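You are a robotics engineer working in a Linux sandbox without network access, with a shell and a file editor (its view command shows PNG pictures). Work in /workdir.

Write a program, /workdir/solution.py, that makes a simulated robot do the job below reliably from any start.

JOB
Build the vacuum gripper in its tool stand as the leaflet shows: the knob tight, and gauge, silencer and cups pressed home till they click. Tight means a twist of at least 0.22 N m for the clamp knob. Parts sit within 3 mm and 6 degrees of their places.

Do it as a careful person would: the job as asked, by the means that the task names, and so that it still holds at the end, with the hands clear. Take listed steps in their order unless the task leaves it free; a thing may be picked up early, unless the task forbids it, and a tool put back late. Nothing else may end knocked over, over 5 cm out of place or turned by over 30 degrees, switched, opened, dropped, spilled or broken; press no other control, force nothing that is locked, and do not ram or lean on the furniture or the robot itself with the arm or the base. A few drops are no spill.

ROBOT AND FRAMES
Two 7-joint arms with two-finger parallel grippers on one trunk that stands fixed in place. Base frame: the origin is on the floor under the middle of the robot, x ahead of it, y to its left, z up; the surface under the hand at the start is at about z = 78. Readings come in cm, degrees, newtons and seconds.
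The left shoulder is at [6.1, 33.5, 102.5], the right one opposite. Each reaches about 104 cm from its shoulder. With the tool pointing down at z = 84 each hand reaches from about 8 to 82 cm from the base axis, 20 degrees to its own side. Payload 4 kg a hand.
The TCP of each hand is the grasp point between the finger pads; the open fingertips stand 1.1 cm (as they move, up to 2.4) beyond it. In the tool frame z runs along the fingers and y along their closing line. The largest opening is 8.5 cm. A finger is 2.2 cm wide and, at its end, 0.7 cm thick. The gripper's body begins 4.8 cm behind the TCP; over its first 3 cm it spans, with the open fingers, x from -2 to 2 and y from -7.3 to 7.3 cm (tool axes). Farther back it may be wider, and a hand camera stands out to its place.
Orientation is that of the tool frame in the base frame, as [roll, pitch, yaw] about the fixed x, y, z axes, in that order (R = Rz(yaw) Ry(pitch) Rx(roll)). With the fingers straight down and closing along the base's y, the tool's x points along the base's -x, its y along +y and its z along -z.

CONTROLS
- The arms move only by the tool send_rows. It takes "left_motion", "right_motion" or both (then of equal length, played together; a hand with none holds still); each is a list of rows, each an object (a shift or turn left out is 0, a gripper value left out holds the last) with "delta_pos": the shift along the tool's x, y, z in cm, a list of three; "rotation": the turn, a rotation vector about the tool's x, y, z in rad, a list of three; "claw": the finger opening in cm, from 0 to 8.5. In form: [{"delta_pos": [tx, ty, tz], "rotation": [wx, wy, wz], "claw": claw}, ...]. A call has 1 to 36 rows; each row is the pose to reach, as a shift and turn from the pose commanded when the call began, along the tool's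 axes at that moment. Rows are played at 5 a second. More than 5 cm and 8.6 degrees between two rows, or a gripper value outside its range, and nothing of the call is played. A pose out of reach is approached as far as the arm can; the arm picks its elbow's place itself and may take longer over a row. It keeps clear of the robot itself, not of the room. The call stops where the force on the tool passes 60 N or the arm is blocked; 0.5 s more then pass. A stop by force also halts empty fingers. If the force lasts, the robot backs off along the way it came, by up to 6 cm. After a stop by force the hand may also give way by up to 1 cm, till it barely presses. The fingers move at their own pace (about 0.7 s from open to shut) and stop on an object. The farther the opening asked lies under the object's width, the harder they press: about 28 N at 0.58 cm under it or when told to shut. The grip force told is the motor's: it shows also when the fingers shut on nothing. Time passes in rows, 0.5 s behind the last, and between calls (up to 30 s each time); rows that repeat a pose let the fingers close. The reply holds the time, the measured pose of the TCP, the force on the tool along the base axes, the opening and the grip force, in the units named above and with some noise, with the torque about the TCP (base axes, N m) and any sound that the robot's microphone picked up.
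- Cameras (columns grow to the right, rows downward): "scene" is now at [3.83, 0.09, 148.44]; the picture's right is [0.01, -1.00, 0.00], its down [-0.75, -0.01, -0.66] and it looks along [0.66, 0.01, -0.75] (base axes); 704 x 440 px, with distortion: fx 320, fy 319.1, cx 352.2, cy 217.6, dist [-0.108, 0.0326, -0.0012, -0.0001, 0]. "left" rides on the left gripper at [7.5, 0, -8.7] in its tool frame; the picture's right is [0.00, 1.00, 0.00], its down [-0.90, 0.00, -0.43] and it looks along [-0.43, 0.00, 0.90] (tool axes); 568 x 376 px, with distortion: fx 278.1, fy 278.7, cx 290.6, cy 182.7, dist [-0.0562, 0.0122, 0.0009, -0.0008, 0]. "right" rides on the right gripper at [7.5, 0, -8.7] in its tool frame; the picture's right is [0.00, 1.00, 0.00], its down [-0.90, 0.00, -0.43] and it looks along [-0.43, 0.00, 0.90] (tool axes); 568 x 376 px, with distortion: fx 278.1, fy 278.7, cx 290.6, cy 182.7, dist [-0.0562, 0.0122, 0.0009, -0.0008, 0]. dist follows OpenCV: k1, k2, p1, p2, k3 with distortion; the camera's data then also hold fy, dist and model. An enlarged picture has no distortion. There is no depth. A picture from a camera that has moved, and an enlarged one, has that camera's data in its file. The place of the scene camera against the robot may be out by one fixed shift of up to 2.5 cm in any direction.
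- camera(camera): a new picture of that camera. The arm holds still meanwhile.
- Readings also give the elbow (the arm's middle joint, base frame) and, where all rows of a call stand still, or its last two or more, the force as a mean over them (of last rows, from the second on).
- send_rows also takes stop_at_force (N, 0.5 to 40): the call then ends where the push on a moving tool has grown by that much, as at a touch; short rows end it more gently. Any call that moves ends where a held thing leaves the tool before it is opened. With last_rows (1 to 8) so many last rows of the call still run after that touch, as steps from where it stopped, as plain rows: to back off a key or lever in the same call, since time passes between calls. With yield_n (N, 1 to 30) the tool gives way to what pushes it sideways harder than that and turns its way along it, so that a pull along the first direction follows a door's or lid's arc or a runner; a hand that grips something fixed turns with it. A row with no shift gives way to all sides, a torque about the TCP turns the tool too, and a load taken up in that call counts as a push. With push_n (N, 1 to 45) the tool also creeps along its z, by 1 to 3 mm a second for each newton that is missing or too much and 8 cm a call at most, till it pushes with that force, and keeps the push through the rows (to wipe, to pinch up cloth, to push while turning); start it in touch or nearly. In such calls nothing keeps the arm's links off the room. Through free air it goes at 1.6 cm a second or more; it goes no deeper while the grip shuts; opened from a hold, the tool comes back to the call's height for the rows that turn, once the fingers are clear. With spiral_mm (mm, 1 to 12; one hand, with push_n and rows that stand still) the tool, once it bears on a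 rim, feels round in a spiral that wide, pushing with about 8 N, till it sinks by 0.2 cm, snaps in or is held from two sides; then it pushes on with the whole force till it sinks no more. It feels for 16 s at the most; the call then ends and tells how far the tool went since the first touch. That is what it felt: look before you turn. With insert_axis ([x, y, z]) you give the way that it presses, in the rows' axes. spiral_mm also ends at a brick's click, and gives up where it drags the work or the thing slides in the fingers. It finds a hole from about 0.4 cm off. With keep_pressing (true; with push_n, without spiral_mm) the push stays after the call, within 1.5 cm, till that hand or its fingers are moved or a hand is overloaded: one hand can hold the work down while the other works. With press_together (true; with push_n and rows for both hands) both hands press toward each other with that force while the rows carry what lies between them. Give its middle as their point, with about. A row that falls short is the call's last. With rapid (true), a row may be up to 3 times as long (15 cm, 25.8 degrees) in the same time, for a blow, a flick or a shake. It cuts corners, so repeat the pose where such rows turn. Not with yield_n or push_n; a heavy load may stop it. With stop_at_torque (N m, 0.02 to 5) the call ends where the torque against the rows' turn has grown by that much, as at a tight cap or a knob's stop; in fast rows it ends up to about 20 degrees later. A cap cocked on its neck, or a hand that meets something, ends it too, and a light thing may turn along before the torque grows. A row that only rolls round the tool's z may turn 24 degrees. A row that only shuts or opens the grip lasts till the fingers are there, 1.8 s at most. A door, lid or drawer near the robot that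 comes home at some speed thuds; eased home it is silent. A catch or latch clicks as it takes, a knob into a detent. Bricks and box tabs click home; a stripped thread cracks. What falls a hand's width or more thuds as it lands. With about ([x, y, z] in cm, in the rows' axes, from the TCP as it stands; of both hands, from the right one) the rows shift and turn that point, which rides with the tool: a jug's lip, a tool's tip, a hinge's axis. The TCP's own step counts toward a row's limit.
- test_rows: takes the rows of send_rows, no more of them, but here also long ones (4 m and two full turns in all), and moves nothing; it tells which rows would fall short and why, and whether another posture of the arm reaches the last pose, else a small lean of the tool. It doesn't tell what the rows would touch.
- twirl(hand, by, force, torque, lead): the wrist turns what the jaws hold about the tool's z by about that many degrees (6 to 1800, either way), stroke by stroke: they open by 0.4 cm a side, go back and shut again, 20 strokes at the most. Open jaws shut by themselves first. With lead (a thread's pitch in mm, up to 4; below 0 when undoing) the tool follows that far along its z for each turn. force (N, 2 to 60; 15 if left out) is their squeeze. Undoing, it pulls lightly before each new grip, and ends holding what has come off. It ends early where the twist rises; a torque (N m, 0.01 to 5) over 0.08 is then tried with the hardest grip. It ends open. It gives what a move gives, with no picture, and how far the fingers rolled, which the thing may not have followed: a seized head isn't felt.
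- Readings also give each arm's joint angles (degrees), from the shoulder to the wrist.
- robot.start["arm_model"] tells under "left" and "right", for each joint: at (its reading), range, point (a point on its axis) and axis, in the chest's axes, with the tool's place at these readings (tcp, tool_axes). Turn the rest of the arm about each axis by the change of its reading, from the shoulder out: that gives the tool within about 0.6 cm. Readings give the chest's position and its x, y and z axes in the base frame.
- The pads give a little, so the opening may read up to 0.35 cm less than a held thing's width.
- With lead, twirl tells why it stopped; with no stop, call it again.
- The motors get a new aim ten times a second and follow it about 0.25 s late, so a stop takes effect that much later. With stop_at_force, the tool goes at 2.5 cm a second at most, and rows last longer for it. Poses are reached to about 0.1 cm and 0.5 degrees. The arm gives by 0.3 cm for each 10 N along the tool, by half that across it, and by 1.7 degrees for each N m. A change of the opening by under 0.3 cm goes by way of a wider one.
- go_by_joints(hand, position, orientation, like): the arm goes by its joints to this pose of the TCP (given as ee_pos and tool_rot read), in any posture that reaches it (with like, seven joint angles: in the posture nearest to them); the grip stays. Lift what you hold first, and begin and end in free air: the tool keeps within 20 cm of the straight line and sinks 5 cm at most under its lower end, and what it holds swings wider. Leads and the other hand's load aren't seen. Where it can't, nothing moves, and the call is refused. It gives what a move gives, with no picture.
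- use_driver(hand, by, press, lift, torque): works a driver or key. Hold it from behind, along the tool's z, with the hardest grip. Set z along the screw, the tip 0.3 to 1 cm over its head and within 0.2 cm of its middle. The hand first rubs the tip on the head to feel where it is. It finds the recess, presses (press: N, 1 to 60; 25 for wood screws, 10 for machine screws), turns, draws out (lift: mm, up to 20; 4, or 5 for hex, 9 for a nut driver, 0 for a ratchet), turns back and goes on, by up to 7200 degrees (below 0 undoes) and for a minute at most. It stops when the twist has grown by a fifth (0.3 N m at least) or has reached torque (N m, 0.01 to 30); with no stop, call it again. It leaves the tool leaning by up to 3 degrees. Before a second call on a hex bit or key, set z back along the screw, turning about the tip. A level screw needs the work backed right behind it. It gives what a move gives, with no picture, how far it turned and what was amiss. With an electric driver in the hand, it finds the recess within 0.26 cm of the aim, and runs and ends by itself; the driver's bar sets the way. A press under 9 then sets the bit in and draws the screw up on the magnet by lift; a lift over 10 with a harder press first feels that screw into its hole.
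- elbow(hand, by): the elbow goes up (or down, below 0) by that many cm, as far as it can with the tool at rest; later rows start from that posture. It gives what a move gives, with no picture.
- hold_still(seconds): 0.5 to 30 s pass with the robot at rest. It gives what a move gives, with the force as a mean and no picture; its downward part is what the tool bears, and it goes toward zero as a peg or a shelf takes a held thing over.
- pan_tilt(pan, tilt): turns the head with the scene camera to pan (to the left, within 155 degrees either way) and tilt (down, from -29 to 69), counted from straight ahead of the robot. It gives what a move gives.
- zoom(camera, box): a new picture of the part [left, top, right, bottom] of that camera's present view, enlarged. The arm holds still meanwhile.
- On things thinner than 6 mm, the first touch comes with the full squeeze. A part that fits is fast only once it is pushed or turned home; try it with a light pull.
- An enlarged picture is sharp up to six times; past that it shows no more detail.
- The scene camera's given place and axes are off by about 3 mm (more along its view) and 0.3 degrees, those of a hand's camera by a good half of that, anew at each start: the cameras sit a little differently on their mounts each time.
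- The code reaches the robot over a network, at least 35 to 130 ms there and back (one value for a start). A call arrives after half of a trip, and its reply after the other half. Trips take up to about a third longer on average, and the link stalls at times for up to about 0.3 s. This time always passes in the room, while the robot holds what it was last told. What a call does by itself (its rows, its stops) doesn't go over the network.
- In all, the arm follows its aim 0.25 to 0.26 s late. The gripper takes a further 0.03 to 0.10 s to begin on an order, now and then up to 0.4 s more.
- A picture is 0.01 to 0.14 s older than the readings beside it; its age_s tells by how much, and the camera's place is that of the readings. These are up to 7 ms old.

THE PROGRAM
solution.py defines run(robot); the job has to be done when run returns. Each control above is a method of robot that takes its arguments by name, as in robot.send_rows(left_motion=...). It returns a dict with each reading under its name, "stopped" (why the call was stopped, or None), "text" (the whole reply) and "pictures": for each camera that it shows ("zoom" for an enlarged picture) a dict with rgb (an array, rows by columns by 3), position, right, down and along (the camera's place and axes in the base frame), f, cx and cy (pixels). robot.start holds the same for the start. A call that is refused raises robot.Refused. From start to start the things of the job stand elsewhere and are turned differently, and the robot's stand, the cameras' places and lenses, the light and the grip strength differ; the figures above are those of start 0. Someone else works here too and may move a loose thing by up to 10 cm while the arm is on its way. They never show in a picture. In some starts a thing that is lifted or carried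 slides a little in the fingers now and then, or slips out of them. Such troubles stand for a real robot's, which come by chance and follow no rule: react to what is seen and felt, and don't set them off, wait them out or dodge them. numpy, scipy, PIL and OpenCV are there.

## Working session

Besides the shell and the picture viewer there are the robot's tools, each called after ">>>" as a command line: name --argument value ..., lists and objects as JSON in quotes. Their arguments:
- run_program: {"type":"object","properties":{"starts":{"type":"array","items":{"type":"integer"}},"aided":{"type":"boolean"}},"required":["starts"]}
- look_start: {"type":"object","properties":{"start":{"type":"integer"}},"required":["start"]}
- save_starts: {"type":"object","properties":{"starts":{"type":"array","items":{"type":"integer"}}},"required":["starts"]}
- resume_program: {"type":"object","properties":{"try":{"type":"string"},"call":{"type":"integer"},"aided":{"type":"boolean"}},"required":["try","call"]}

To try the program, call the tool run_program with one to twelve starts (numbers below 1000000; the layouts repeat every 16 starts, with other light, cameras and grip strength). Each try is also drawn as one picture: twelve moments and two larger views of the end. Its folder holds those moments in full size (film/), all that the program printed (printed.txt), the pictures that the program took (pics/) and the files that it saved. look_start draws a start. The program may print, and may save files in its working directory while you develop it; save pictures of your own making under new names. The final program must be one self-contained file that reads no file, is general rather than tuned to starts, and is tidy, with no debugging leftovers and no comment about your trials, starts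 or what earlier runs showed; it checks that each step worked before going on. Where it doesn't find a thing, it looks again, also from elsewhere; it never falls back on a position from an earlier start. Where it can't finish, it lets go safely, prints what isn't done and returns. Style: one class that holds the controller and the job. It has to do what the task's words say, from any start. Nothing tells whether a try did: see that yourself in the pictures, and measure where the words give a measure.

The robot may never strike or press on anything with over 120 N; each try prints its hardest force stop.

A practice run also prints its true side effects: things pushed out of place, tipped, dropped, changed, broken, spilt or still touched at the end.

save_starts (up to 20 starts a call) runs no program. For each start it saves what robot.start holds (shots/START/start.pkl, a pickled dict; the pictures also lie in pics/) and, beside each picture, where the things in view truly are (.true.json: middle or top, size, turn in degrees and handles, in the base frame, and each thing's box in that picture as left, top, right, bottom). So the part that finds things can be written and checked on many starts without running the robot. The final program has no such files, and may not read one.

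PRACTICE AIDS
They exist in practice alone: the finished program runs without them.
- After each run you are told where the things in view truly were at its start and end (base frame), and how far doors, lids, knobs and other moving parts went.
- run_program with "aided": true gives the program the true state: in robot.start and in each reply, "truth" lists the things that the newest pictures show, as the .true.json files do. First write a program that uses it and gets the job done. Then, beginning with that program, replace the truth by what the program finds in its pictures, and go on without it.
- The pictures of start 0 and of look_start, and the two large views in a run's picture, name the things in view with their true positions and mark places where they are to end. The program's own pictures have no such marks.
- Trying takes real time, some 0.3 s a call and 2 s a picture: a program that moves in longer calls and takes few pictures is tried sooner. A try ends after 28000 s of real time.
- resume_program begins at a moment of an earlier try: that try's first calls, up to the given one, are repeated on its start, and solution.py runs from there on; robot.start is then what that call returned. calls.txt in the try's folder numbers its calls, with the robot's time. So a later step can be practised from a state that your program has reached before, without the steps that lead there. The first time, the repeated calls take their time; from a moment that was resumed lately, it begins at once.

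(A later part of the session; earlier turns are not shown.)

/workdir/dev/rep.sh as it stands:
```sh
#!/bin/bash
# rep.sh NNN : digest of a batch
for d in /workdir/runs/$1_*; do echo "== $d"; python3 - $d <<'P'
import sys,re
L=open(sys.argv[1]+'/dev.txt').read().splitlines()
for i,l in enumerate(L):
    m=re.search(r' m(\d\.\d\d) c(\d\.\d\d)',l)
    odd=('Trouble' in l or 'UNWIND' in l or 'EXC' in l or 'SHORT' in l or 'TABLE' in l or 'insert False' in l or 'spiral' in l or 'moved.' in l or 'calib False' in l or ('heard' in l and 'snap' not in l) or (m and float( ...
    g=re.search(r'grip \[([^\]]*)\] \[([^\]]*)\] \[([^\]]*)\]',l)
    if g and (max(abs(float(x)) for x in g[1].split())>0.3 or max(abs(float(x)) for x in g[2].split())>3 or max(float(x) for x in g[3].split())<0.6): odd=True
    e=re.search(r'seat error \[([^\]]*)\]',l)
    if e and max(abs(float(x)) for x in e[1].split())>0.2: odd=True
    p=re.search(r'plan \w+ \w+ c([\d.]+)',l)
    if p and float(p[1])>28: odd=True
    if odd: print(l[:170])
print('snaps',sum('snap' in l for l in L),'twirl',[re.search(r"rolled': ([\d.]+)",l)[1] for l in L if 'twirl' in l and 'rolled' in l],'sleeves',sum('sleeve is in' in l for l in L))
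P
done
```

>>> run_program --starts '[150,151,152,154]'

```text
start 150: the program ran to its end; ended at 1132 s after 469 calls; force stops 0; side effects: none; picture: runs/022_start150/film.png
truly, at the start (base frame, cm): tool stand middle [62.9, 2.7, 78.8], turned -89.0 degrees; tool flange middle [51.1, 3.3, 81.4], turned -24.0 degrees; ejector block middle [51.1, 36.4, 79.9], turned 90.0 degrees; black cross arm middle [77.9, 32.8, 80.1], turned 110.0 degrees; orange cross arm middle [70.8, 14.7, 80.1], turned -1.0 degrees; spacer sleeve middle [46.6, -8.0, 78.9], turned 180.0 degrees; spacer sleeve middle [62.5, -8.6, 78.9], turned 72.0 degrees; spacer sleeve middle [57.3, -35.9, 79.3], turned -44.0 degrees; spacer sleeve middle [50.5, -33.6, 79.3], turned -40.0 degrees; clamp knob middle [72.3, 5.5, 78.9], turned 89.0 degrees; vacuum gauge middle [58.4, -23.1, 80.4], turned 96.0 degrees; bronze silencer middle [51.4, -4.3, 80.1], turned -123.0 degrees; suction cup middle [76.2, -18.6, 79.3], turned -43.0 degrees; suction cup middle [77.1, -3.7, 79.3], turned 159.0 degrees; suction cup middle [58.3, -14.0, 79.7], turned -71.0 degrees; suction cup middle [69.3, -29.6, 79.7], turned -30.0 degrees
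truly, at the end (base frame, cm): tool stand middle [62.9, 2.7, 78.8], turned -89.0 degrees; tool flange middle [62.9, 2.7, 82.2], turned -90.0 degrees; ejector block middle [62.9, 2.7, 81.7], turned -90.0 degrees; black cross arm middle [62.9, 2.7, 84.7], turned -45.0 degrees; orange cross arm middle [62.9, 2.7, 84.7], turned 45.0 degrees; spacer sleeve middle [57.9, 7.8, 84.9], turned -164.0 degrees; spacer sleeve middle [68.0, -2.4, 84.9], turned -153.0 degrees; spacer sleeve middle [57.8, -2.3, 84.9], turned 16.0 degrees; spacer sleeve middle [68.1, 7.8, 84.9], turned -13.0 degrees; clamp knob middle [62.9, 2.7, 84.9], turned 119.0 degrees; vacuum gauge middle [62.9, 8.3, 83.6], turned -92.0 degrees; bronze silencer middle [62.9, -2.9, 83.7], turned -148.0 degrees; suction cup middle [57.8, -2.4, 87.2], turned 77.0 degrees; suction cup middle [68.0, 7.8, 87.2], turned 158.0 degrees; suction cup middle [57.8, 7.8, 87.2], turned -25.0 degrees; suction cup middle [68.0, -2.4, 87.2], turned 120.0 degrees
[105] Trouble: the tool flange is not where it was seen.
[360] Trouble: the spacer sleeve slipped out of the fingers.
[469] The vacuum gripper is built.
real 1676 cpu 301 MB 258

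start 151: the program ran to its end; ended at 906 s after 418 calls; force stops 0; side effects: none; picture: runs/022_start151/film.png
truly, at the start (base frame, cm): tool stand middle [64.7, -1.7, 78.8], turned -103.0 degrees; tool flange middle [77.4, 13.6, 81.4], turned 61.0 degrees; ejector block middle [52.1, 30.5, 79.9], turned -91.0 degrees; black cross arm middle [66.5, 25.6, 80.5], turned -91.0 degrees; orange cross arm middle [58.1, 24.2, 80.5], turned 86.0 degrees; spacer sleeve middle [75.7, -21.8, 78.9], turned -89.0 degrees; spacer sleeve middle [77.8, -13.1, 78.9], turned 176.0 degrees; spacer sleeve middle [51.8, -38.4, 79.3], turned 15.0 degrees; spacer sleeve middle [51.7, -23.1, 79.3], turned 8.0 degrees; clamp knob middle [53.6, -11.1, 78.9], turned -169.0 degrees; vacuum gauge middle [68.3, -34.3, 80.4], turned -11.0 degrees; bronze silencer middle [76.1, -2.1, 80.1], turned 108.0 degrees; suction cup middle [49.7, 3.3, 79.3], turned 17.0 degrees; suction cup middle [66.0, -17.9, 79.7], turned 98.0 degrees; suction cup middle [53.8, -30.2, 79.7], turned 43.0 degrees; suction cup middle [58.1, -21.9, 79.7], turned -131.0 degrees
truly, at the end (base frame, cm): tool stand middle [64.7, -1.7, 78.8], turned -103.0 degrees; tool flange middle [64.7, -1.7, 82.2], turned 78.0 degrees; ejector block middle [64.8, -1.7, 81.7], turned -102.0 degrees; black cross arm middle [64.7, -1.7, 84.7], turned -58.0 degrees; orange cross arm middle [64.7, -1.7, 84.7], turned -147.0 degrees; spacer sleeve middle [68.6, -7.8, 84.9], turned -56.0 degrees; spacer sleeve middle [70.8, 2.2, 84.9], turned 149.0 degrees; spacer sleeve middle [61.0, 4.4, 84.9], turned -144.0 degrees; spacer sleeve middle [58.7, -5.6, 84.9], turned 116.0 degrees; clamp knob middle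 [64.7, -1.7, 84.9], turned 177.0 degrees; vacuum gauge middle [66.0, 3.8, 83.6], turned -112.0 degrees; bronze silencer middle [63.5, -7.1, 83.7], turned 31.0 degrees; suction cup middle [68.6, -7.8, 87.2], turned 34.0 degrees; suction cup middle [70.8, 2.2, 87.2], turned 41.0 degrees; suction cup middle [58.7, -5.6, 87.2], turned 2.0 degrees; suction cup middle [60.9, 4.4, 87.2], turned -23.0 degrees
[418] The vacuum gripper is built.
real 1365 cpu 178 MB 258

start 152: the program ran to its end; ended at 1013 s after 462 calls; force stops 0; side effects: none; picture: runs/022_start152/film.png
truly, at the start (base frame, cm): tool stand middle [58.9, 1.6, 78.8], turned 25.0 degrees; tool flange middle [54.8, 17.3, 81.8], turned -90.0 degrees; ejector block middle [55.1, 29.8, 79.9], turned -110.0 degrees; black cross arm middle [68.3, 26.5, 80.5], turned -90.0 degrees; orange cross arm middle [61.6, 26.5, 80.5], turned -90.0 degrees; spacer sleeve middle [62.2, -29.3, 79.3], turned -149.0 degrees; spacer sleeve middle [48.2, -10.0, 78.9], turned -51.0 degrees; spacer sleeve middle [50.6, -42.1, 79.3], turned 91.0 degrees; spacer sleeve middle [60.9, -34.3, 79.3], turned 98.0 degrees; clamp knob middle [74.5, 3.7, 79.0], turned 176.0 degrees; vacuum gauge middle [67.0, -22.4, 80.4], turned 103.0 degrees; bronze silencer middle [57.1, -29.2, 80.5], turned 103.0 degrees; suction cup middle [64.3, -12.4, 79.3], turned 128.0 degrees; suction cup middle [78.5, -20.0, 79.3], turned -42.0 degrees; suction cup middle [66.1, -34.8, 79.7], turned -127.0 degrees; suction cup middle [71.2, -29.2, 79.7], turned 101.0 degrees
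truly, at the end (base frame, cm): tool stand middle [58.9, 1.6, 78.8], turned 25.0 degrees; tool flange middle [59.0, 1.6, 82.2], turned 25.0 degrees; ejector block middle [59.0, 1.6, 81.7], turned 25.0 degrees; black cross arm middle [59.0, 1.6, 84.7], turned 68.0 degrees; orange cross arm middle [59.0, 1.6, 84.7], turned 160.0 degrees; spacer sleeve middle [52.3, 4.1, 84.9], turned -70.0 degrees; spacer sleeve middle [61.7, 8.3, 84.9], turned -139.0 degrees; spacer sleeve middle [65.7, -0.9, 84.9], turned 46.0 degrees; clamp knob middle [59.0, 1.6, 84.9], turned -159.0 degrees; vacuum gauge middle [53.9, -0.7, 83.6], turned 22.0 degrees; bronze silencer middle [64.1, 4.0, 83.7], turned -152.0 degrees; suction cup middle [52.3, 4.1, 87.2], turned 64.0 degrees; suction cup middle [61.7, 8.3, 87.2], turned -48.0 degrees; suction cup middle [56.3, -5.1, 87.2], turned -104.0 degrees; suction cup middle [65.8, -0.9, 87.2], turned 140.0 degrees; orange wooden block middle [50.8, -55.5, 80.2], turned -6.0 degrees
[462] The vacuum gripper is built.
real 1469 cpu 215 MB 263

start 154: the program ran to its end; ended at 961 s after 435 calls; force stops 0; side effects: none; picture: runs/022_start154/film.png
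truly, at the start (base frame, cm): tool stand middle [69.0, 6.4, 78.8], turned 98.0 degrees; tool flange middle [47.9, 15.2, 81.4], turned 43.0 degrees; ejector block middle [58.8, 36.1, 79.9], turned -90.0 degrees; black cross arm middle [73.3, 31.5, 80.5], turned -90.0 degrees; orange cross arm middle [66.6, 31.5, 80.5], turned -90.0 degrees; spacer sleeve middle [76.3, -26.3, 79.3], turned 150.0 degrees; spacer sleeve middle [51.3, -12.4, 78.9], turned 134.0 degrees; spacer sleeve middle [60.6, -34.6, 79.3], turned -149.0 degrees; spacer sleeve middle [52.9, -29.1, 78.9], turned -47.0 degrees; clamp knob middle [57.7, 0.1, 78.9], turned 33.0 degrees; vacuum gauge middle [68.5, -24.5, 80.4], turned 119.0 degrees; bronze silencer middle [62.8, -16.6, 80.5], turned -26.0 degrees; suction cup middle [64.9, -6.9, 79.3], turned -41.0 degrees; suction cup middle [54.9, -7.3, 79.3], turned -169.0 degrees; suction cup middle [73.0, -15.3, 79.7], turned 42.0 degrees; suction cup middle [61.1, -27.3, 79.7], turned -168.0 degrees
truly, at the end (base frame, cm): tool stand middle [69.0, 6.4, 78.8], turned 98.0 degrees; tool flange middle [69.0, 6.4, 82.2], turned 97.0 degrees; ejector block middle [69.0, 6.4, 81.7], turned 97.0 degrees; black cross arm middle [69.0, 6.4, 84.7], turned -38.0 degrees; orange cross arm middle [69.0, 6.4, 84.7], turned 52.0 degrees; spacer sleeve middle [74.6, 1.9, 84.9], turned -173.0 degrees; spacer sleeve middle [63.4, 10.8, 84.9], turned -176.0 degrees; spacer sleeve middle [64.6, 0.7, 84.9], turned 173.0 degrees; spacer sleeve middle [73.5, 12.0, 84.9], turned 142.0 degrees; clamp knob middle [69.0, 6.4, 84.9], turned 22.0 degrees; vacuum gauge middle [69.7, 0.8, 83.6], turned 91.0 degrees; bronze silencer middle [68.3, 12.0, 83.7], turned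 23.0 degrees; suction cup middle [73.5, 12.0, 87.2], turned -18.0 degrees; suction cup middle [64.6, 0.7, 87.2], turned -26.0 degrees; suction cup middle [74.7, 1.9, 87.2], turned 4.0 degrees; suction cup middle [63.3, 10.8, 87.2], turned -70.0 degrees
[170] Trouble: the orange cross arm is not where it was seen.
[435] The vacuum gripper is built.
real 1429 cpu 197 MB 250
```

```bash
cd /workdir/dev; ./rep.sh 022; cp -r /workdir/dev/p*.py /workdir/dev/old/ 2>/dev/null; mkdir -p old/ctx7a; cp p*.py old/ctx7a/
```

```text
== /workdir/runs/022_start150
[105 216s]   locate flange [51.28  3.06 77.79] y84.9 t0.0 moved [ 0.03 -0.18 -0.01] m0.04 c0.01
[105 216s] Trouble: the tool flange is not where it was seen.
[205 414s] plan knob left c21.8 hold(0, 0, 1.2) take [72.2  5.5 80.9] y150 lean[-3. -4.] -> TABLE [37.1  0.1 80.9] y30 lean[-2.  4.] (1.1s)
[360 915s] Trouble: the spacer sleeve slipped out of the fingers.
[387 998s]   seat error [ 0.09 -0.03  0.24] y-14.7 t0.0
[427 1060s]   locate cup [57.81 -2.32 85.89] y118.8 t0.0 moved [0.05 0.   0.12] m0.63 c0.95
[467 1126s]   seat error [-0.    0.05  0.21] y-45.0 t0.0
snaps 6 twirl ['800.0', '800.0', '566.0'] sleeves 4
== /workdir/runs/022_start151
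snaps 6 twirl ['800.0', '720.0', '656.0'] sleeves 4
== /workdir/runs/022_start152
[212 390s] plan knob left c23.9 hold(0, 0, 1.2) take [74.4  3.9 80.9] y135 lean[-7. -7.] -> TABLE [41.7 -0.1 80.9] y-165 lean[  3. -10.] (0.7s)
[217 396s] plan knob left c23.8 hold(0, 0, 1.2) take [74.3  3.8 81. ] y135 lean[-7. -7.] -> TABLE [41.8 -0.2 80.9] y-125 lean[ 8. -6.] (0.5s)
[299 709s]   seat error [-0.04  0.12  0.21] y122.2 t1.6
snaps 6 twirl ['800.0', '800.0', '564.0'] sleeves 4
== /workdir/runs/022_start154
[170 320s]   locate orange [66.78 31.38 78.33] y89.3 t0.1 moved [ 0.15 -0.06 -0.02] m0.00 c0.09
[170 320s] Trouble: the orange cross arm is not where it was seen.
[222 580s]   seat error [-0.07  0.07  0.27] y-75.0 t0.0
[326 766s] plan sleeve right c26.3 hold(0, 0, 1.0) take [ 52.3 -29.2  80.7] y180 lean[-0.  0.] -> TABLE [36.4 -0.2 80.8] y-160 lean[0. 0.] (11.9s)
snaps 6 twirl ['800.0', '800.0', '588.0'] sleeves 4
```

View /workdir/runs/022_start152/film.png

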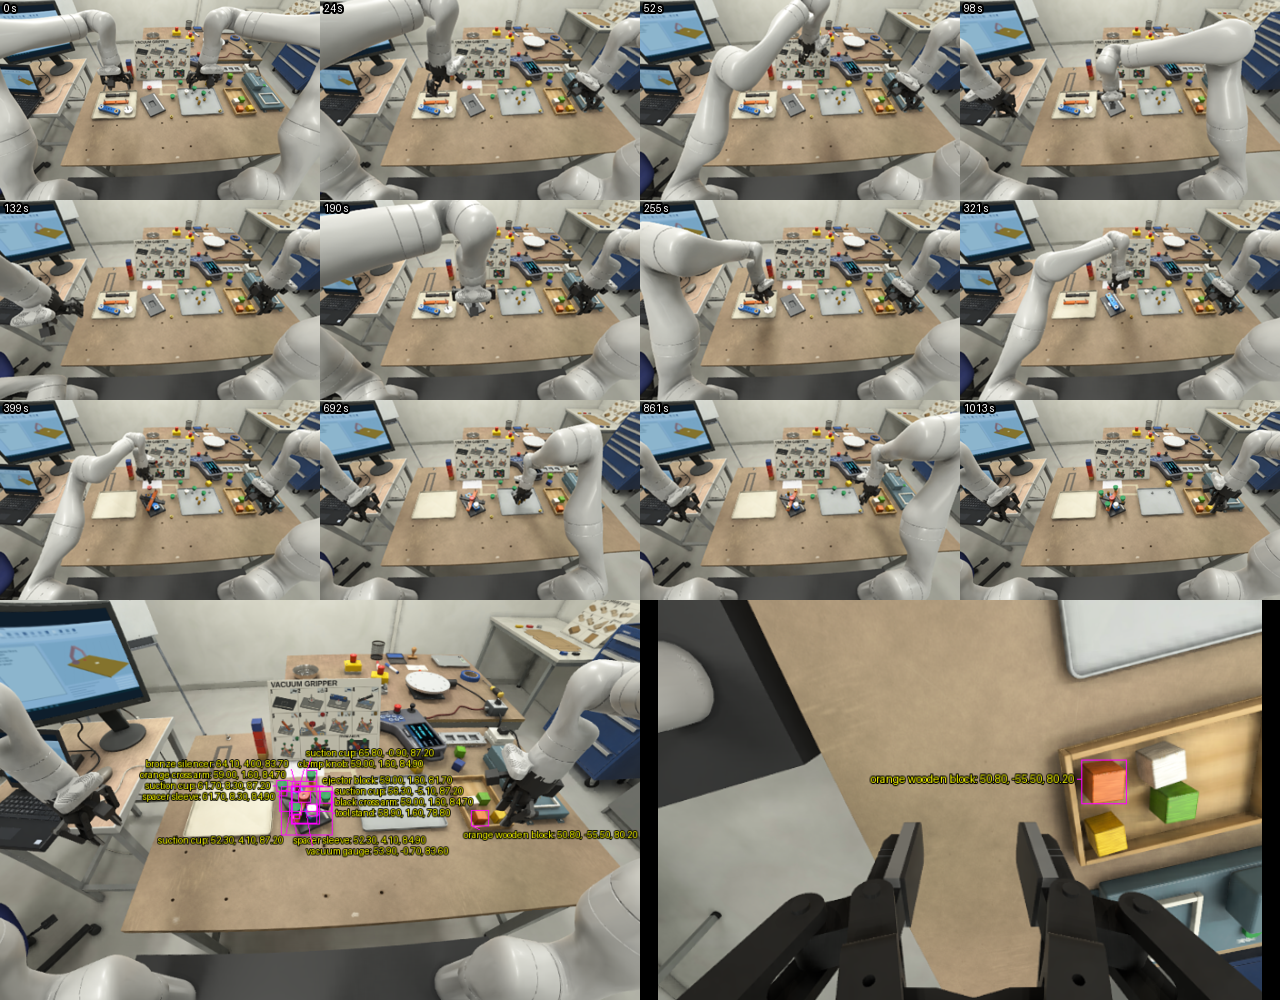

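>>> run_program --starts '[153,155,157,158]'

```text
start 153: the program ran to its end; ended at 1171 s after 503 calls; force stops 0; side effects: none; picture: runs/023_start153/film.png
truly, at the start (base frame, cm): tool stand middle [69.7, 9.8, 78.8], turned 88.0 degrees; tool flange middle [80.1, 31.1, 81.7], turned 21.0 degrees; ejector block middle [58.1, 44.7, 79.9], turned 104.0 degrees; black cross arm middle [73.3, 40.1, 80.5], turned -92.0 degrees; orange cross arm middle [66.6, 40.3, 80.5], turned -92.0 degrees; spacer sleeve middle [79.8, 6.1, 78.9], turned -121.0 degrees; spacer sleeve middle [55.5, 22.3, 78.9], turned -96.0 degrees; spacer sleeve middle [70.5, -21.5, 79.3], turned 20.0 degrees; spacer sleeve middle [61.0, -7.6, 79.3], turned 78.0 degrees; clamp knob middle [81.7, -4.7, 78.9], turned -9.0 degrees; vacuum gauge middle [75.7, -24.7, 80.4], turned -94.0 degrees; bronze silencer middle [68.7, -5.3, 79.3], turned -180.0 degrees; suction cup middle [53.0, 13.7, 79.3], turned 24.0 degrees; suction cup middle [59.8, 7.2, 79.3], turned 80.0 degrees; suction cup middle [65.5, -22.5, 79.7], turned 41.0 degrees; suction cup middle [72.6, -17.2, 79.7], turned -173.0 degrees
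truly, at the end (base frame, cm): tool stand middle [69.7, 9.8, 78.8], turned 88.0 degrees; tool flange middle [69.7, 9.8, 82.2], turned 88.0 degrees; ejector block middle [69.7, 9.8, 81.7], turned 87.0 degrees; black cross arm middle [69.8, 9.8, 84.7], turned 132.0 degrees; orange cross arm middle [69.8, 9.8, 84.7], turned 42.0 degrees; spacer sleeve middle [75.2, 14.6, 84.9], turned -108.0 degrees; spacer sleeve middle [65.0, 15.2, 84.9], turned -114.0 degrees; spacer sleeve middle [74.6, 4.5, 84.9], turned 16.0 degrees; spacer sleeve middle [64.4, 4.9, 84.9], turned -61.0 degrees; clamp knob middle [69.7, 9.8, 84.9], turned 171.0 degrees; vacuum gauge middle [69.4, 4.2, 83.6], turned -97.0 degrees; bronze silencer middle [70.0, 15.4, 83.7], turned -29.0 degrees; suction cup middle [64.5, 5.0, 87.2], turned 127.0 degrees; suction cup middle [64.9, 15.2, 87.2], turned -32.0 degrees; suction cup middle [74.6, 4.5, 87.2], turned 53.0 degrees; suction cup middle [75.1, 14.7, 87.2], turned -85.0 degrees
[170] Trouble: the orange cross arm is not where it was seen.
[503] The vacuum gripper is built.
real 1298 cpu 252 MB 270

start 155: the program ran to its end; ended at 1051 s after 436 calls; force stops 0; side effects: none; picture: runs/023_start155/film.png
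truly, at the start (base frame, cm): tool stand middle [56.3, 6.8, 78.8], turned 74.0 degrees; tool flange middle [69.8, 14.0, 81.4], turned 177.0 degrees; ejector block middle [49.8, 40.6, 79.9], turned -90.0 degrees; black cross arm middle [74.8, 31.8, 80.1], turned -90.0 degrees; orange cross arm middle [57.6, 36.0, 80.5], turned -90.0 degrees; spacer sleeve middle [46.9, -5.7, 78.9], turned -146.0 degrees; spacer sleeve middle [61.4, -9.4, 79.3], turned -70.0 degrees; spacer sleeve middle [57.7, -5.5, 78.9], turned 145.0 degrees; spacer sleeve middle [56.7, -21.3, 79.3], turned -146.0 degrees; clamp knob middle [76.5, -2.0, 78.9], turned -177.0 degrees; vacuum gauge middle [67.9, -26.4, 80.4], turned -70.0 degrees; bronze silencer middle [61.2, -17.4, 80.5], turned -91.0 degrees; suction cup middle [55.5, -12.2, 79.7], turned -25.0 degrees; suction cup middle [70.8, -8.4, 79.7], turned 13.0 degrees; suction cup middle [52.2, -24.5, 79.7], turned -167.0 degrees; suction cup middle [63.1, -33.1, 79.7], turned 174.0 degrees
truly, at the end (base frame, cm): tool stand middle [56.3, 6.8, 78.8], turned 74.0 degrees; tool flange middle [56.3, 6.8, 82.2], turned -107.0 degrees; ejector block middle [56.3, 6.8, 81.7], turned 73.0 degrees; black cross arm middle [56.3, 6.8, 84.7], turned 119.0 degrees; orange cross arm middle [56.3, 6.9, 84.7], turned 28.0 degrees; spacer sleeve middle [52.9, 13.1, 84.9], turned 32.0 degrees; spacer sleeve middle [59.7, 0.5, 84.9], turned 47.0 degrees; spacer sleeve middle [62.7, 10.3, 84.9], turned -142.0 degrees; spacer sleeve middle [49.9, 3.6, 84.9], turned -178.0 degrees; clamp knob middle [56.3, 6.8, 84.9], turned -119.0 degrees; vacuum gauge middle [54.7, 1.4, 83.6], turned 68.0 degrees; bronze silencer middle [57.9, 12.1, 83.7], turned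 132.0 degrees; suction cup middle [59.7, 0.5, 87.2], turned 154.0 degrees; suction cup middle [62.6, 10.3, 87.2], turned 11.0 degrees; suction cup middle [52.8, 13.2, 87.2], turned -64.0 degrees; suction cup middle [50.0, 3.5, 87.2], turned -173.0 degrees
[436] The vacuum gripper is built.
real 1468 cpu 441 MB 247

start 157: the program ran to its end; ended at 1471 s after 566 calls; force stops 0; side effects: none; picture: runs/023_start157/film.png
truly, at the start (base frame, cm): tool stand middle [61.8, 6.0, 78.8], turned -92.0 degrees; tool flange middle [74.4, 13.0, 81.4], turned 92.0 degrees; ejector block middle [53.8, 36.1, 79.9], turned -90.0 degrees; black cross arm middle [66.4, 31.5, 80.5], turned -89.0 degrees; orange cross arm middle [61.6, 31.5, 80.5], turned -90.0 degrees; spacer sleeve middle [52.7, 6.3, 78.9], turned -14.0 degrees; spacer sleeve middle [53.4, -18.8, 79.3], turned 12.0 degrees; spacer sleeve middle [59.5, -17.9, 79.3], turned 58.0 degrees; spacer sleeve middle [61.8, -31.5, 79.3], turned -69.0 degrees; clamp knob middle [48.9, -0.3, 78.9], turned 62.0 degrees; vacuum gauge middle [47.0, -35.5, 79.2], turned -161.0 degrees; bronze silencer middle [46.6, -7.1, 80.1], turned -84.0 degrees; suction cup middle [69.4, -18.1, 79.7], turned -168.0 degrees; suction cup middle [77.7, 0.7, 79.4], turned 112.0 degrees; suction cup middle [59.6, -25.6, 79.7], turned -117.0 degrees; suction cup middle [69.1, -27.0, 79.7], turned -38.0 degrees
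truly, at the end (base frame, cm): tool stand middle [61.8, 6.0, 78.8], turned -92.0 degrees; tool flange middle [61.8, 6.0, 82.2], turned 88.0 degrees; ejector block middle [61.8, 6.0, 81.7], turned -93.0 degrees; black cross arm middle [61.9, 6.0, 84.7], turned -49.0 degrees; orange cross arm middle [61.9, 6.0, 84.7], turned -138.0 degrees; spacer sleeve middle [67.1, 10.8, 84.9], turned -138.0 degrees; spacer sleeve middle [57.2, 11.4, 84.9], turned 30.0 degrees; spacer sleeve middle [56.6, 1.1, 84.9], turned -107.0 degrees; spacer sleeve middle [66.5, 0.5, 84.9], turned -29.0 degrees; clamp knob middle [61.8, 6.0, 84.9], turned 27.0 degrees; vacuum gauge middle [62.1, 11.6, 83.6], turned -98.0 degrees; bronze silencer middle [61.6, 0.4, 83.7], turned -47.0 degrees; suction cup middle [66.6, 0.5, 87.2], turned -157.0 degrees; suction cup middle [67.2, 10.8, 87.2], turned 125.0 degrees; suction cup middle [56.6, 1.1, 87.2], turned 16.0 degrees; suction cup middle [57.2, 11.4, 87.2], turned -53.0 degrees
[262] Trouble: the left hand did not get to [ 39. -36.  86.].
[288] Trouble: the vacuum gauge does not sit in the fingers as it should.
[491] Trouble: the suction cup does not go in.
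[566] The vacuum gripper is built.
real 1970 cpu 660 MB 271

start 158: the program ran to its end; ended at 1112 s after 435 calls; force stops 0; side effects: none; picture: runs/023_start158/film.png
truly, at the start (base frame, cm): tool stand middle [59.0, 10.9, 78.8], turned 46.0 degrees; tool flange middle [47.4, 29.3, 81.8], turned -157.0 degrees; ejector block middle [46.8, 44.8, 79.9], turned -83.0 degrees; black cross arm middle [71.9, 19.2, 80.1], turned -87.0 degrees; orange cross arm middle [60.3, 38.9, 80.5], turned 98.0 degrees; spacer sleeve middle [42.4, -9.0, 78.9], turned 167.0 degrees; spacer sleeve middle [43.1, 1.4, 78.9], turned -110.0 degrees; spacer sleeve middle [64.9, -23.8, 79.3], turned -20.0 degrees; spacer sleeve middle [60.2, -7.3, 79.3], turned 175.0 degrees; clamp knob middle [50.3, -4.1, 79.3], turned -105.0 degrees; vacuum gauge middle [53.1, -18.6, 80.4], turned 2.0 degrees; bronze silencer middle [55.7, -8.1, 80.5], turned 106.0 degrees; suction cup middle [58.4, -2.9, 79.7], turned 96.0 degrees; suction cup middle [41.7, 6.5, 79.3], turned -163.0 degrees; suction cup middle [64.7, -17.9, 79.7], turned -57.0 degrees; suction cup middle [53.1, -26.3, 79.7], turned 37.0 degrees
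truly, at the end (base frame, cm): tool stand middle [59.0, 10.9, 78.8], turned 46.0 degrees; tool flange middle [59.0, 10.9, 82.2], turned 44.0 degrees; ejector block middle [59.0, 10.9, 81.7], turned 44.0 degrees; black cross arm middle [59.0, 10.9, 84.7], turned -93.0 degrees; orange cross arm middle [59.0, 10.9, 84.7], turned 176.0 degrees; spacer sleeve middle [59.3, 18.0, 84.9], turned -135.0 degrees; spacer sleeve middle [58.7, 3.7, 84.9], turned -73.0 degrees; spacer sleeve middle [66.2, 10.3, 84.9], turned 20.0 degrees; spacer sleeve middle [51.8, 11.4, 84.9], turned -24.0 degrees; clamp knob middle [59.0, 10.9, 84.9], turned 44.0 degrees; vacuum gauge middle [55.0, 7.0, 83.6], turned 40.0 degrees; bronze silencer middle [63.1, 14.8, 83.7], turned -167.0 degrees; suction cup middle [59.4, 18.1, 87.2], turned -122.0 degrees; suction cup middle [51.8, 11.4, 87.2], turned 147.0 degrees; suction cup middle [66.2, 10.3, 87.2], turned -31.0 degrees; suction cup middle [58.7, 3.7, 87.2], turned 35.0 degrees
[435] The vacuum gripper is built.
real 1538 cpu 487 MB 248
```

```bash
cd /workdir/dev; ./rep.sh 023; grep -h "plan gauge" ../runs/02[23]_*/dev.txt | cut -c1-200
```

```text
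== /workdir/runs/023_start153
[170 336s]   locate orange [66.56 40.51 78.56] y-96.1 t0.0 moved [-0.01  0.21  0.01] m0.05 c0.11
[170 336s] Trouble: the orange cross arm is not where it was seen.
[197 390s] plan knob left c36.9 hold(0, 0, 1.2) take [81.3 -4.2 80.8] y135 lean[-18. -18.] -> TABLE [41.4 -0.4 80.8] y-145 lean[ 14. -20.] (1.0s)
[202 399s] plan knob right c35.9 hold(0, 0, 1.2) take [81.3 -5.1 80.9] y-135 lean[ 14. -14.] -> TABLE [36.5  0.3 80.8] y145 lean[-11. -16.] (1.2s)
[290 745s] plan silencer right c56.0 hold(0, 0, 2.9) take [68.8 -7.1 81. ] y-91 lean[51. -1.] -> seat [68.3 15.4 85.6] y-4 lean[ -2. -40.] (3.3s)
[297 776s] plan silencer right c54.0 hold(0, 0, 2.9) take [69.  -7.1 81.5] y-96 lean[48. 12.] -> TABLE [35.5  1.7 81.8] y-58 lean[-38. -24.] (4.1s)
[305 794s]   grip [-0.06  0.    0.14] [ 0.   0.  -0.7] [0.31 0.47 0.42 0.51 0.47 0.39 0.48] w 1.63 28.5
snaps 6 twirl ['770.0', '720.0', '688.0'] sleeves 4
== /workdir/runs/023_start155
[185 349s] plan knob left c27.5 hold(0, 0, 1.2) take [76.3 -1.7 80.9] y135 lean[-11. -11.] -> TABLE [41.6 -0.3 80.8] y-145 lean[  9. -12.] (0.9s)
[190 356s] plan knob left c27.0 hold(0, 0, 1.2) take [76.2 -1.7 81. ] y135 lean[-11. -11.] -> TABLE [36.6 -0.3 80.8] y-145 lean[  9. -12.] (0.9s)
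[332 818s] plan sleeve right c41.8 hold(0, 0, 1.0) take [57.7 -4.6 80.8] y-90 lean[-10.  -0.] -> seat [61.7 10.6 86.8] y-16 lean[ -3. -10.] (94.4s)
[338 855s] plan sleeve right c40.2 hold(0, 0, 1.0) take [57.8 -4.6 80.8] y-90 lean[-10.   0.] -> seat [61.7 10.6 86.8] y-16 lean[ -3. -10.] (108.1s)
snaps 6 twirl ['800.0', '720.0', '662.0'] sleeves 4
== /workdir/runs/023_start157
[176 317s]   grip [-0.14  0.01  0.25] [-0.  -6.9  0.1] [0.6  0.88 0.96] w 2.22 32.2
[250 696s] plan gauge left c44.0 hold(0, 0, 3.3) take [ 45.  -35.7  81. ] y-6 lean[ -3. -33.] -> seat [62.  12.5 86.2] y88 lean[-35.   1.] (1.5s)
[257 738s] plan gauge left c33.8 hold(0, 0, 3.3) take [ 44.6 -35.5  81.2] y-14 lean[  3. -50.] -> seat [62.3 12.2 86.6] y60 lean[-13.   7.] (1.6s)
[258 738s] SHORT left hand would fall short: row 5, 6, 7, 8 (row 5: the arm would meet the other arm; short by 1.2 cm and 6.0 degrees; no clear posture reaches the last p
[258 738s] UNWIND left [ 73.4  73.  -20.2  22.1  53.5  75.7  98.3]
[262 759s] SHORT left hand would fall short: row 21, 22, 23, 24, 25, 26, 27, 28, 29, 30 (row 21: the arm would meet the other arm; short by 2.0 cm and 5.0 degrees; no cle
[262 759s] Trouble: the left hand did not get to [ 39. -36.  86.].
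[271 770s] plan gauge left c78.4 hold(0, 0, 3.3) take [ 44.9 -35.   81.8] y20 lean[-17. -37.] -> seat [61.9 13.  86.6] y105 lean[-29.  -8.] (3.6s)
[279 813s] plan gauge left c79.3 hold(0, 0, 3.3) take [ 45.1 -34.9  81.8] y16 lean[-21. -30.] -> seat [61.9 13.2 86.4] y105 lean[-39. -10.] (3.3s)
[288 833s] Trouble: the vacuum gauge does not sit in the fingers as it should.
[463 1256s] send_rows {'push_n': 9, 'spiral_mm': 3} ->  {'the right tool went since the first touch': [-0.05, 0.03, -0.12]}
[464 1274s]   insert False err [-0.03  0.15 -0.2 ] F [-2.5  0.2  9.5] calls 6
[468 1277s]   grip [-0.05  0.01 -0.04] [ 0.   8.7 -0. ] [0.31 0.4  0.51 0.51 0.52 0.52 0.56] w 3.2 31.4
[471 1286s]   grip [-0.45 -0.01  0.85] [ -0.  -14.8  -0.2] [0.43 0.4  0.43 0.65 0.68 0.62 0.57] w 3.2 31.8
[475 1301s]   grip [0.01 0.   0.  ] [-0. -0. -0.] [0.57 0.54 0.56 0.56 0.42 0.52 0.39] w 3.2 32.0
[480 1313s] send_rows {'push_n': 9, 'spiral_mm': 3} -> stopped in row 4 (right hand): it sank and bears again, or is held from two sides; the com {'the right tool went si
[481 1318s]   insert False err [-0.46  0.6  -0.77] F [ 3.3 -2.7 -0.7] calls 6
[490 1333s] send_rows {'push_n': 9, 'spiral_mm': 3} -> stopped in row 4 (right hand): it sank and bears again, or is held from two sides; the com {'the right tool went si
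[491 1342s]   insert False err [-0.27  0.56 -0.83] F [ 1.8 -1.5 -1.1] calls 6
[491 1342s] Trouble: the suction cup does not go in.
[544 1435s]   seat error [0.03 0.06 0.21] y60.5 t0.2
snaps 6 twirl ['790.0', '720.0', '681.0'] sleeves 4
== /workdir/runs/023_start158
[325 859s] plan sleeve left c46.9 hold(0, 0, 1.0) take [41.9 -8.6 80.8] y150 lean[ 0. -0.] -> seat [59.  17.4 86.8] y-106 lean[0. 0.] (76.5s)
[332 901s] plan sleeve left c41.4 hold(0, 0, 1.0) take [41.9 -8.7 80.8] y150 lean[-0.  0.] -> seat [58.7 17.7 86.8] y-151 lean[0. 0.] (69.4s)
snaps 6 twirl ['800.0', '760.0', '630.0'] sleeves 4
[243 654s] plan gauge right c8.1 hold(0, 0, 3.3) take [ 58.4 -23.4  83.1] y-75 lean[5. 1.] -> seat [62.8  8.2 86.5] y-165 lean[ 1. -5.] (0.7s)
[250 666s] plan gauge right c11.1 hold(0, 0, 3.3) take [ 58.5 -23.   83.4] y55 lean[-4.  3.] -> seat [62.8  8.2 86.5] y-135 lean[ 4. -4.] (1.2s)
[207 550s] plan gauge right c8.5 hold(0, 0, 3.3) take [ 68.4 -34.5  83.3] y-75 lean[5. 1.] -> seat [65.9  3.8 86.5] y-178 lean[ 0. -5.] (1.0s)
[214 563s] plan gauge right c5.4 hold(0, 0, 3.3) take [ 68.3 -34.4  83.3] y-80 lean[5. 1.] -> seat [65.9  3.8 86.5] y-178 lean[ 0. -5.] (1.0s)
[253 626s] plan gauge right c7.4 hold(0, 0, 3.3) take [ 66.9 -22.4  83.3] y-90 lean[ 0. -0.] -> seat [54.  -0.8 86.5] y-65 lean[0. 0.] (1.4s)
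[261 640s] plan gauge right c4.1 hold(0, 0, 3.3) take [ 67.  -22.3  83.3] y-75 lean[-0.  0.] -> seat [54.  -0.8 86.5] y-155 lean[0. 0.] (2.2s)
[222 580s] plan gauge right c10.9 hold(0, 0, 3.3) take [ 68.6 -24.1  83.3] y90 lean[-10.  -0.] -> seat [69.6  0.7 86.5] y-172 lean[  1. -10.] (1.0s)
[230 596s] plan gauge right c7.2 hold(0, 0, 3.3) take [ 68.3 -24.7  83.3] y-145 lean[ 6. -8.] -> seat [69.6  0.7 86.5] y-172 lean[  1. -10.] (0.8s)
[244 658s] plan gauge right c11.0 hold(0, 0, 3.3) take [ 75.5 -24.6  83.3] y180 lean[  0. -10.] -> seat [69.4  3.9 86.5] y-93 lean[10. -0.] (1.1s)
[252 673s] plan gauge right c16.6 hold(0, 0, 3.3) take [ 75.5 -24.7  83.3] y180 lean[ -0. -10.] -> seat [69.1  4.2 86.5] y177 lean[ -0. -10.] (1.8s)
[226 581s] plan gauge right c7.4 hold(0, 0, 3.3) take [ 68.  -26.6  83.3] y-105 lean[-0. -0.] -> seat [54.9  1.3 86.5] y-30 lean[0. 0.] (1.7s)
[233 594s] plan gauge right c4.5 hold(0, 0, 3.3) take [ 67.9 -26.4  83.3] y-170 lean[-0. -0.] -> seat [54.9  1.3 86.5] y-30 lean[0. 0.] (1.8s)
[250 696s] plan gauge left c44.0 hold(0, 0, 3.3) take [ 45.  -35.7  81. ] y-6 lean[ -3. -33.] -> seat [62.  12.5 86.2] y88 lean[-35.   1.] (1.5s)
[257 738s] plan gauge left c33.8 hold(0, 0, 3.3) take [ 44.6 -35.5  81.2] y-14 lean[  3. -50.] -> seat [62.3 12.2 86.6] y60 lean[-13.   7.] (1.6s)
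[271 770s] plan gauge left c78.4 hold(0, 0, 3.3) take [ 44.9 -35.   81.8] y20 lean[-17. -37.] -> seat [61.9 13.  86.6] y105 lean[-29.  -8.] (3.6s)
[279 813s] plan gauge left c79.3 hold(0, 0, 3.3) take [ 45.1 -34.9  81.8] y16 lean[-21. -30.] -> seat [61.9 13.2 86.4] y105 lean[-39. -10.] (3.3s)
[301 860s] plan gauge left c5.0 hold(0, 0, 3.3) take [36.9 -0.2 83. ] y135 lean[ 0. -0.] -> seat [62.  11.5 86.5] y43 lean[0. 0.] (1.6s)
[306 898s] plan gauge left c4.1 hold(0, 0, 3.3) take [36.9 -0.2 82.9] y125 lean[-0. -0.] -> seat [62.  11.5 86.5] y178 lean[0. 0.] (1.6s)
[216 567s] plan gauge right c7.3 hold(0, 0, 3.3) take [ 53.  -18.7  83.1] y-75 lean[0. 0.] -> seat [55.2  6.9 86.5] y-30 lean[0. 0.] (2.8s)
[223 580s] plan gauge right c4.0 hold(0, 0, 3.3) take [ 53.1 -18.6  83.4] y-70 lean[-0. -0.] -> seat [55.2  6.9 86.5] y-30 lean[0. 0.] (2.0s)
```

```bash
cd /workdir/dev; awk -F'[][ ]' '{n=$2+0; if ((n>=235 && n<=330) || (n>=470 && n<=520)) print}' ../runs/023_start157/dev.txt | cut -c1-330
```

```text
[250 696s] plan gauge left c44.0 hold(0, 0, 3.3) take [ 45.  -35.7  81. ] y-6 lean[ -3. -33.] -> seat [62.  12.5 86.2] y88 lean[-35.   1.] (1.5s)
[257 738s]   locate gauge [ 48.81 -35.55  78.35] y-154.0 t64.5 moved [-0.11  0.51 -0.03] m0.72 c0.88
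[257 738s] plan gauge left c33.8 hold(0, 0, 3.3) take [ 44.6 -35.5  81.2] y-14 lean[  3. -50.] -> seat [62.3 12.2 86.6] y60 lean[-13.   7.] (1.6s)
[258 738s] SHORT left hand would fall short: row 5, 6, 7, 8 (row 5: the arm would meet the other arm; short by 1.2 cm and 6.0 degrees; no clear posture reaches the last pose from here; it does with the tool turned by [-9.0, 4.0, -11.0] degrees about the base axes)
[258 738s] UNWIND left [ 73.4  73.  -20.2  22.1  53.5  75.7  98.3]
[260 752s] send_rows {} -> stopped in row 4 (left hand): the arm was blocked (hand on the other arm); the commanded p {}
[262 759s] SHORT left hand would fall short: row 21, 22, 23, 24, 25, 26, 27, 28, 29, 30 (row 21: the arm would meet the other arm; short by 2.0 cm and 5.0 degrees; no clear posture reaches the last pose from here; it does with the tool turned by [-9.0, 4.0, -11.0] degrees about the base axes)
[262 759s] Trouble: the left hand did not get to [ 39. -36.  86.].
[271 770s] recovered cup [ 60. -26.] t0 1.79; sleeve [ 62. -32.] t0 1.74; sleeve [ 53. -19.] t0 1.74; sleeve [ 60. -18.] t0 1.71; cup [ 69. -27.] t0 1.60; sleeve [53.  6.] t0 1.57; cup [ 69. -18.] t0 1.54; cup [78.  1.] t0 1.53; silencer [47. -7.] t0 1.46; gauge [ 47. -35.] t65 1.44
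[271 770s] plan gauge left c78.4 hold(0, 0, 3.3) take [ 44.9 -35.   81.8] y20 lean[-17. -37.] -> seat [61.9 13.  86.6] y105 lean[-29.  -8.] (3.6s)
[279 813s]   locate gauge [ 48.96 -35.57  78.49] y-150.9 t67.7 moved [ 0.15 -0.02  0.14] m0.92 c0.95
[279 813s] plan gauge left c79.3 hold(0, 0, 3.3) take [ 45.1 -34.9  81.8] y16 lean[-21. -30.] -> seat [61.9 13.2 86.4] y105 lean[-39. -10.] (3.3s)
[280 813s] elbow {'hand': 'left', 'by': 25} ->  {}
[288 833s] Trouble: the vacuum gauge does not sit in the fingers as it should.
[289 833s] elbow {'hand': 'left', 'by': 25} ->  {}
[301 860s] recovered cup [ 60. -26.] t0 1.79; sleeve [ 62. -32.] t0 1.74; sleeve [ 53. -19.] t0 1.74; sleeve [ 60. -18.] t0 1.71; gauge [37. -0.] t0 1.63; cup [ 69. -27.] t0 1.60; sleeve [53.  6.] t0 1.57; cup [ 69. -18.] t0 1.54; cup [78.  1.] t0 1.53; silencer [47. -7.] t0 1.46
[301 860s] plan gauge left c5.0 hold(0, 0, 3.3) take [36.9 -0.2 83. ] y135 lean[ 0. -0.] -> seat [62.  11.5 86.5] y43 lean[0. 0.] (1.6s)
[306 898s]   locate gauge [36.89 -0.18 78.  ] y-145.0 t0.0 moved [-0.01  0.02 -0.02] m0.99 c0.74
[306 898s] plan gauge left c4.1 hold(0, 0, 3.3) take [36.9 -0.2 82.9] y125 lean[-0. -0.] -> seat [62.  11.5 86.5] y178 lean[0. 0.] (1.6s)
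[314 914s]   grip [-0.03  0.02 -0.01] [0. 0. 0.] [0.82 0.81 0.8 ] w 3.15 31.1
[314 914s]   host block [-0.11  0.03  0.  ] [0.  0.  1.1] 0.97
[316 916s] heard snap
[316 918s]   insert True err [ 0.04 -0.04  0.11] F [-0.5 -0.6  1. ] calls 2
[321 922s]   locate gauge [61.93 11.59 81.69] y-91.1 t0.0 moved [ 0.04 -0.04  0.1 ] m0.95 c0.90
[321 922s]   host block [0.04 0.01 0.  ] [ 0.   0.  -0.2] 0.96
[321 922s]   seat error [0.   0.01 0.1 ] y0.2 t0.0
[321 922s] The vacuum gauge is in its place.
[321 922s] plan silencer left c3.2 hold(0, 0, 2.9) take [46.6 -7.1 82.3] y150 lean[-0.  0.] -> seat [61.7  0.4 85.9] y179 lean[0. 0.] (6.3s)
[326 936s]   locate silencer [46.64 -7.12 78.08] y35.6 t1.0 moved [0.02 0.03 0.13] m0.86 c0.97
[326 936s] plan silencer left c3.3 hold(0, 0, 2.9) take [46.6 -7.1 82.4] y141 lean[-0. -1.] -> seat [61.7  0.4 85.9] y179 lean[0. 0.] (6.1s)
[471 1286s]   grip [-0.45 -0.01  0.85] [ -0.  -14.8  -0.2] [0.43 0.4  0.43 0.65 0.68 0.62 0.57] w 3.2 31.8
[471 1286s]   host black [-0.01 -0.01  0.  ] [0.  0.  0.3] 0.81
[471 1286s] plan cup right c0.7 hold(0, 0, 2.4) take [ 69.2 -27.1  81.9] y165 lean[0. 0.] -> seat [57.1 11.3 90. ] y163 lean[-2. -6.] (0.0s)
[475 1301s]   grip [0.01 0.   0.  ] [-0. -0. -0.] [0.57 0.54 0.56 0.56 0.42 0.52 0.39] w 3.2 32.0
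[475 1301s]   host black [-0.01  0.02  0.  ] [ 0.   0.  -0.4] 0.89
[478 1310s] send_rows {'push_n': 9} ->  {}
[480 1313s] send_rows {'push_n': 9, 'spiral_mm': 3} -> stopped in row 4 (right hand): it sank and bears again, or is held from two sides; the com {'the right tool went since the first touch': [-0.49, 0.37, -0.56]}
[481 1318s]   insert False err [-0.46  0.6  -0.77] F [ 3.3 -2.7 -0.7] calls 6
[485 1321s]   grip [-0.03  0.   -0.01] [-0.   0.  -0.1] [0.4  0.39 0.36 0.59 0.55 0.45 0.63] w 3.18 32.3
[485 1321s]   host black [ 0.05 -0.01  0.  ] [ 0.   0.  -0.1] 0.9
[488 1331s] send_rows {'push_n': 9} ->  {}
[490 1333s] send_rows {'push_n': 9, 'spiral_mm': 3} -> stopped in row 4 (right hand): it sank and bears again, or is held from two sides; the com {'the right tool went since the first touch': [-0.48, 0.3, -0.49]}
[491 1342s]   insert False err [-0.27  0.56 -0.83] F [ 1.8 -1.5 -1.1] calls 6
[491 1342s] Trouble: the suction cup does not go in.
[504 1364s] recovered cup [48. -1.] t0 1.65; cup [ 69. -18.] t0 1.54; cup [78.  1.] t0 1.53; gauge [ 59. -45.] t0 0.73
[504 1364s] plan cup right c0.9 hold(0, 0, 2.4) take [48.3 -0.6 81.5] y-30 lean[0. 0.] -> seat [56.9 11.3 89.2] y-33 lean[0. 0.] (0.9s)
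[509 1382s]   locate cup [48.27 -0.51 78.03] y-0.0 t0.0 moved [-0.01  0.11 -0.04] m0.93 c0.98
[509 1382s] plan cup right c0.9 hold(0, 0, 2.4) take [48.3 -0.5 81.5] y-45 lean[-0. -0.] -> seat [56.9 11.3 89.2] y-48 lean[0. 0.] (0.6s)
[517 1395s]   grip [ 0.02 -0.    0.01] [ 0. -0. -0.] [0.86] w 3.16 31.7
[517 1395s]   host black [0.09 0.05 0.  ] [ 0.   0.  -0.6] 0.87
[519 1397s] heard snap
[519 1399s]   insert True err [0.02 0.13 0.19] F [-0.7  0.3  0.4] calls 2
```

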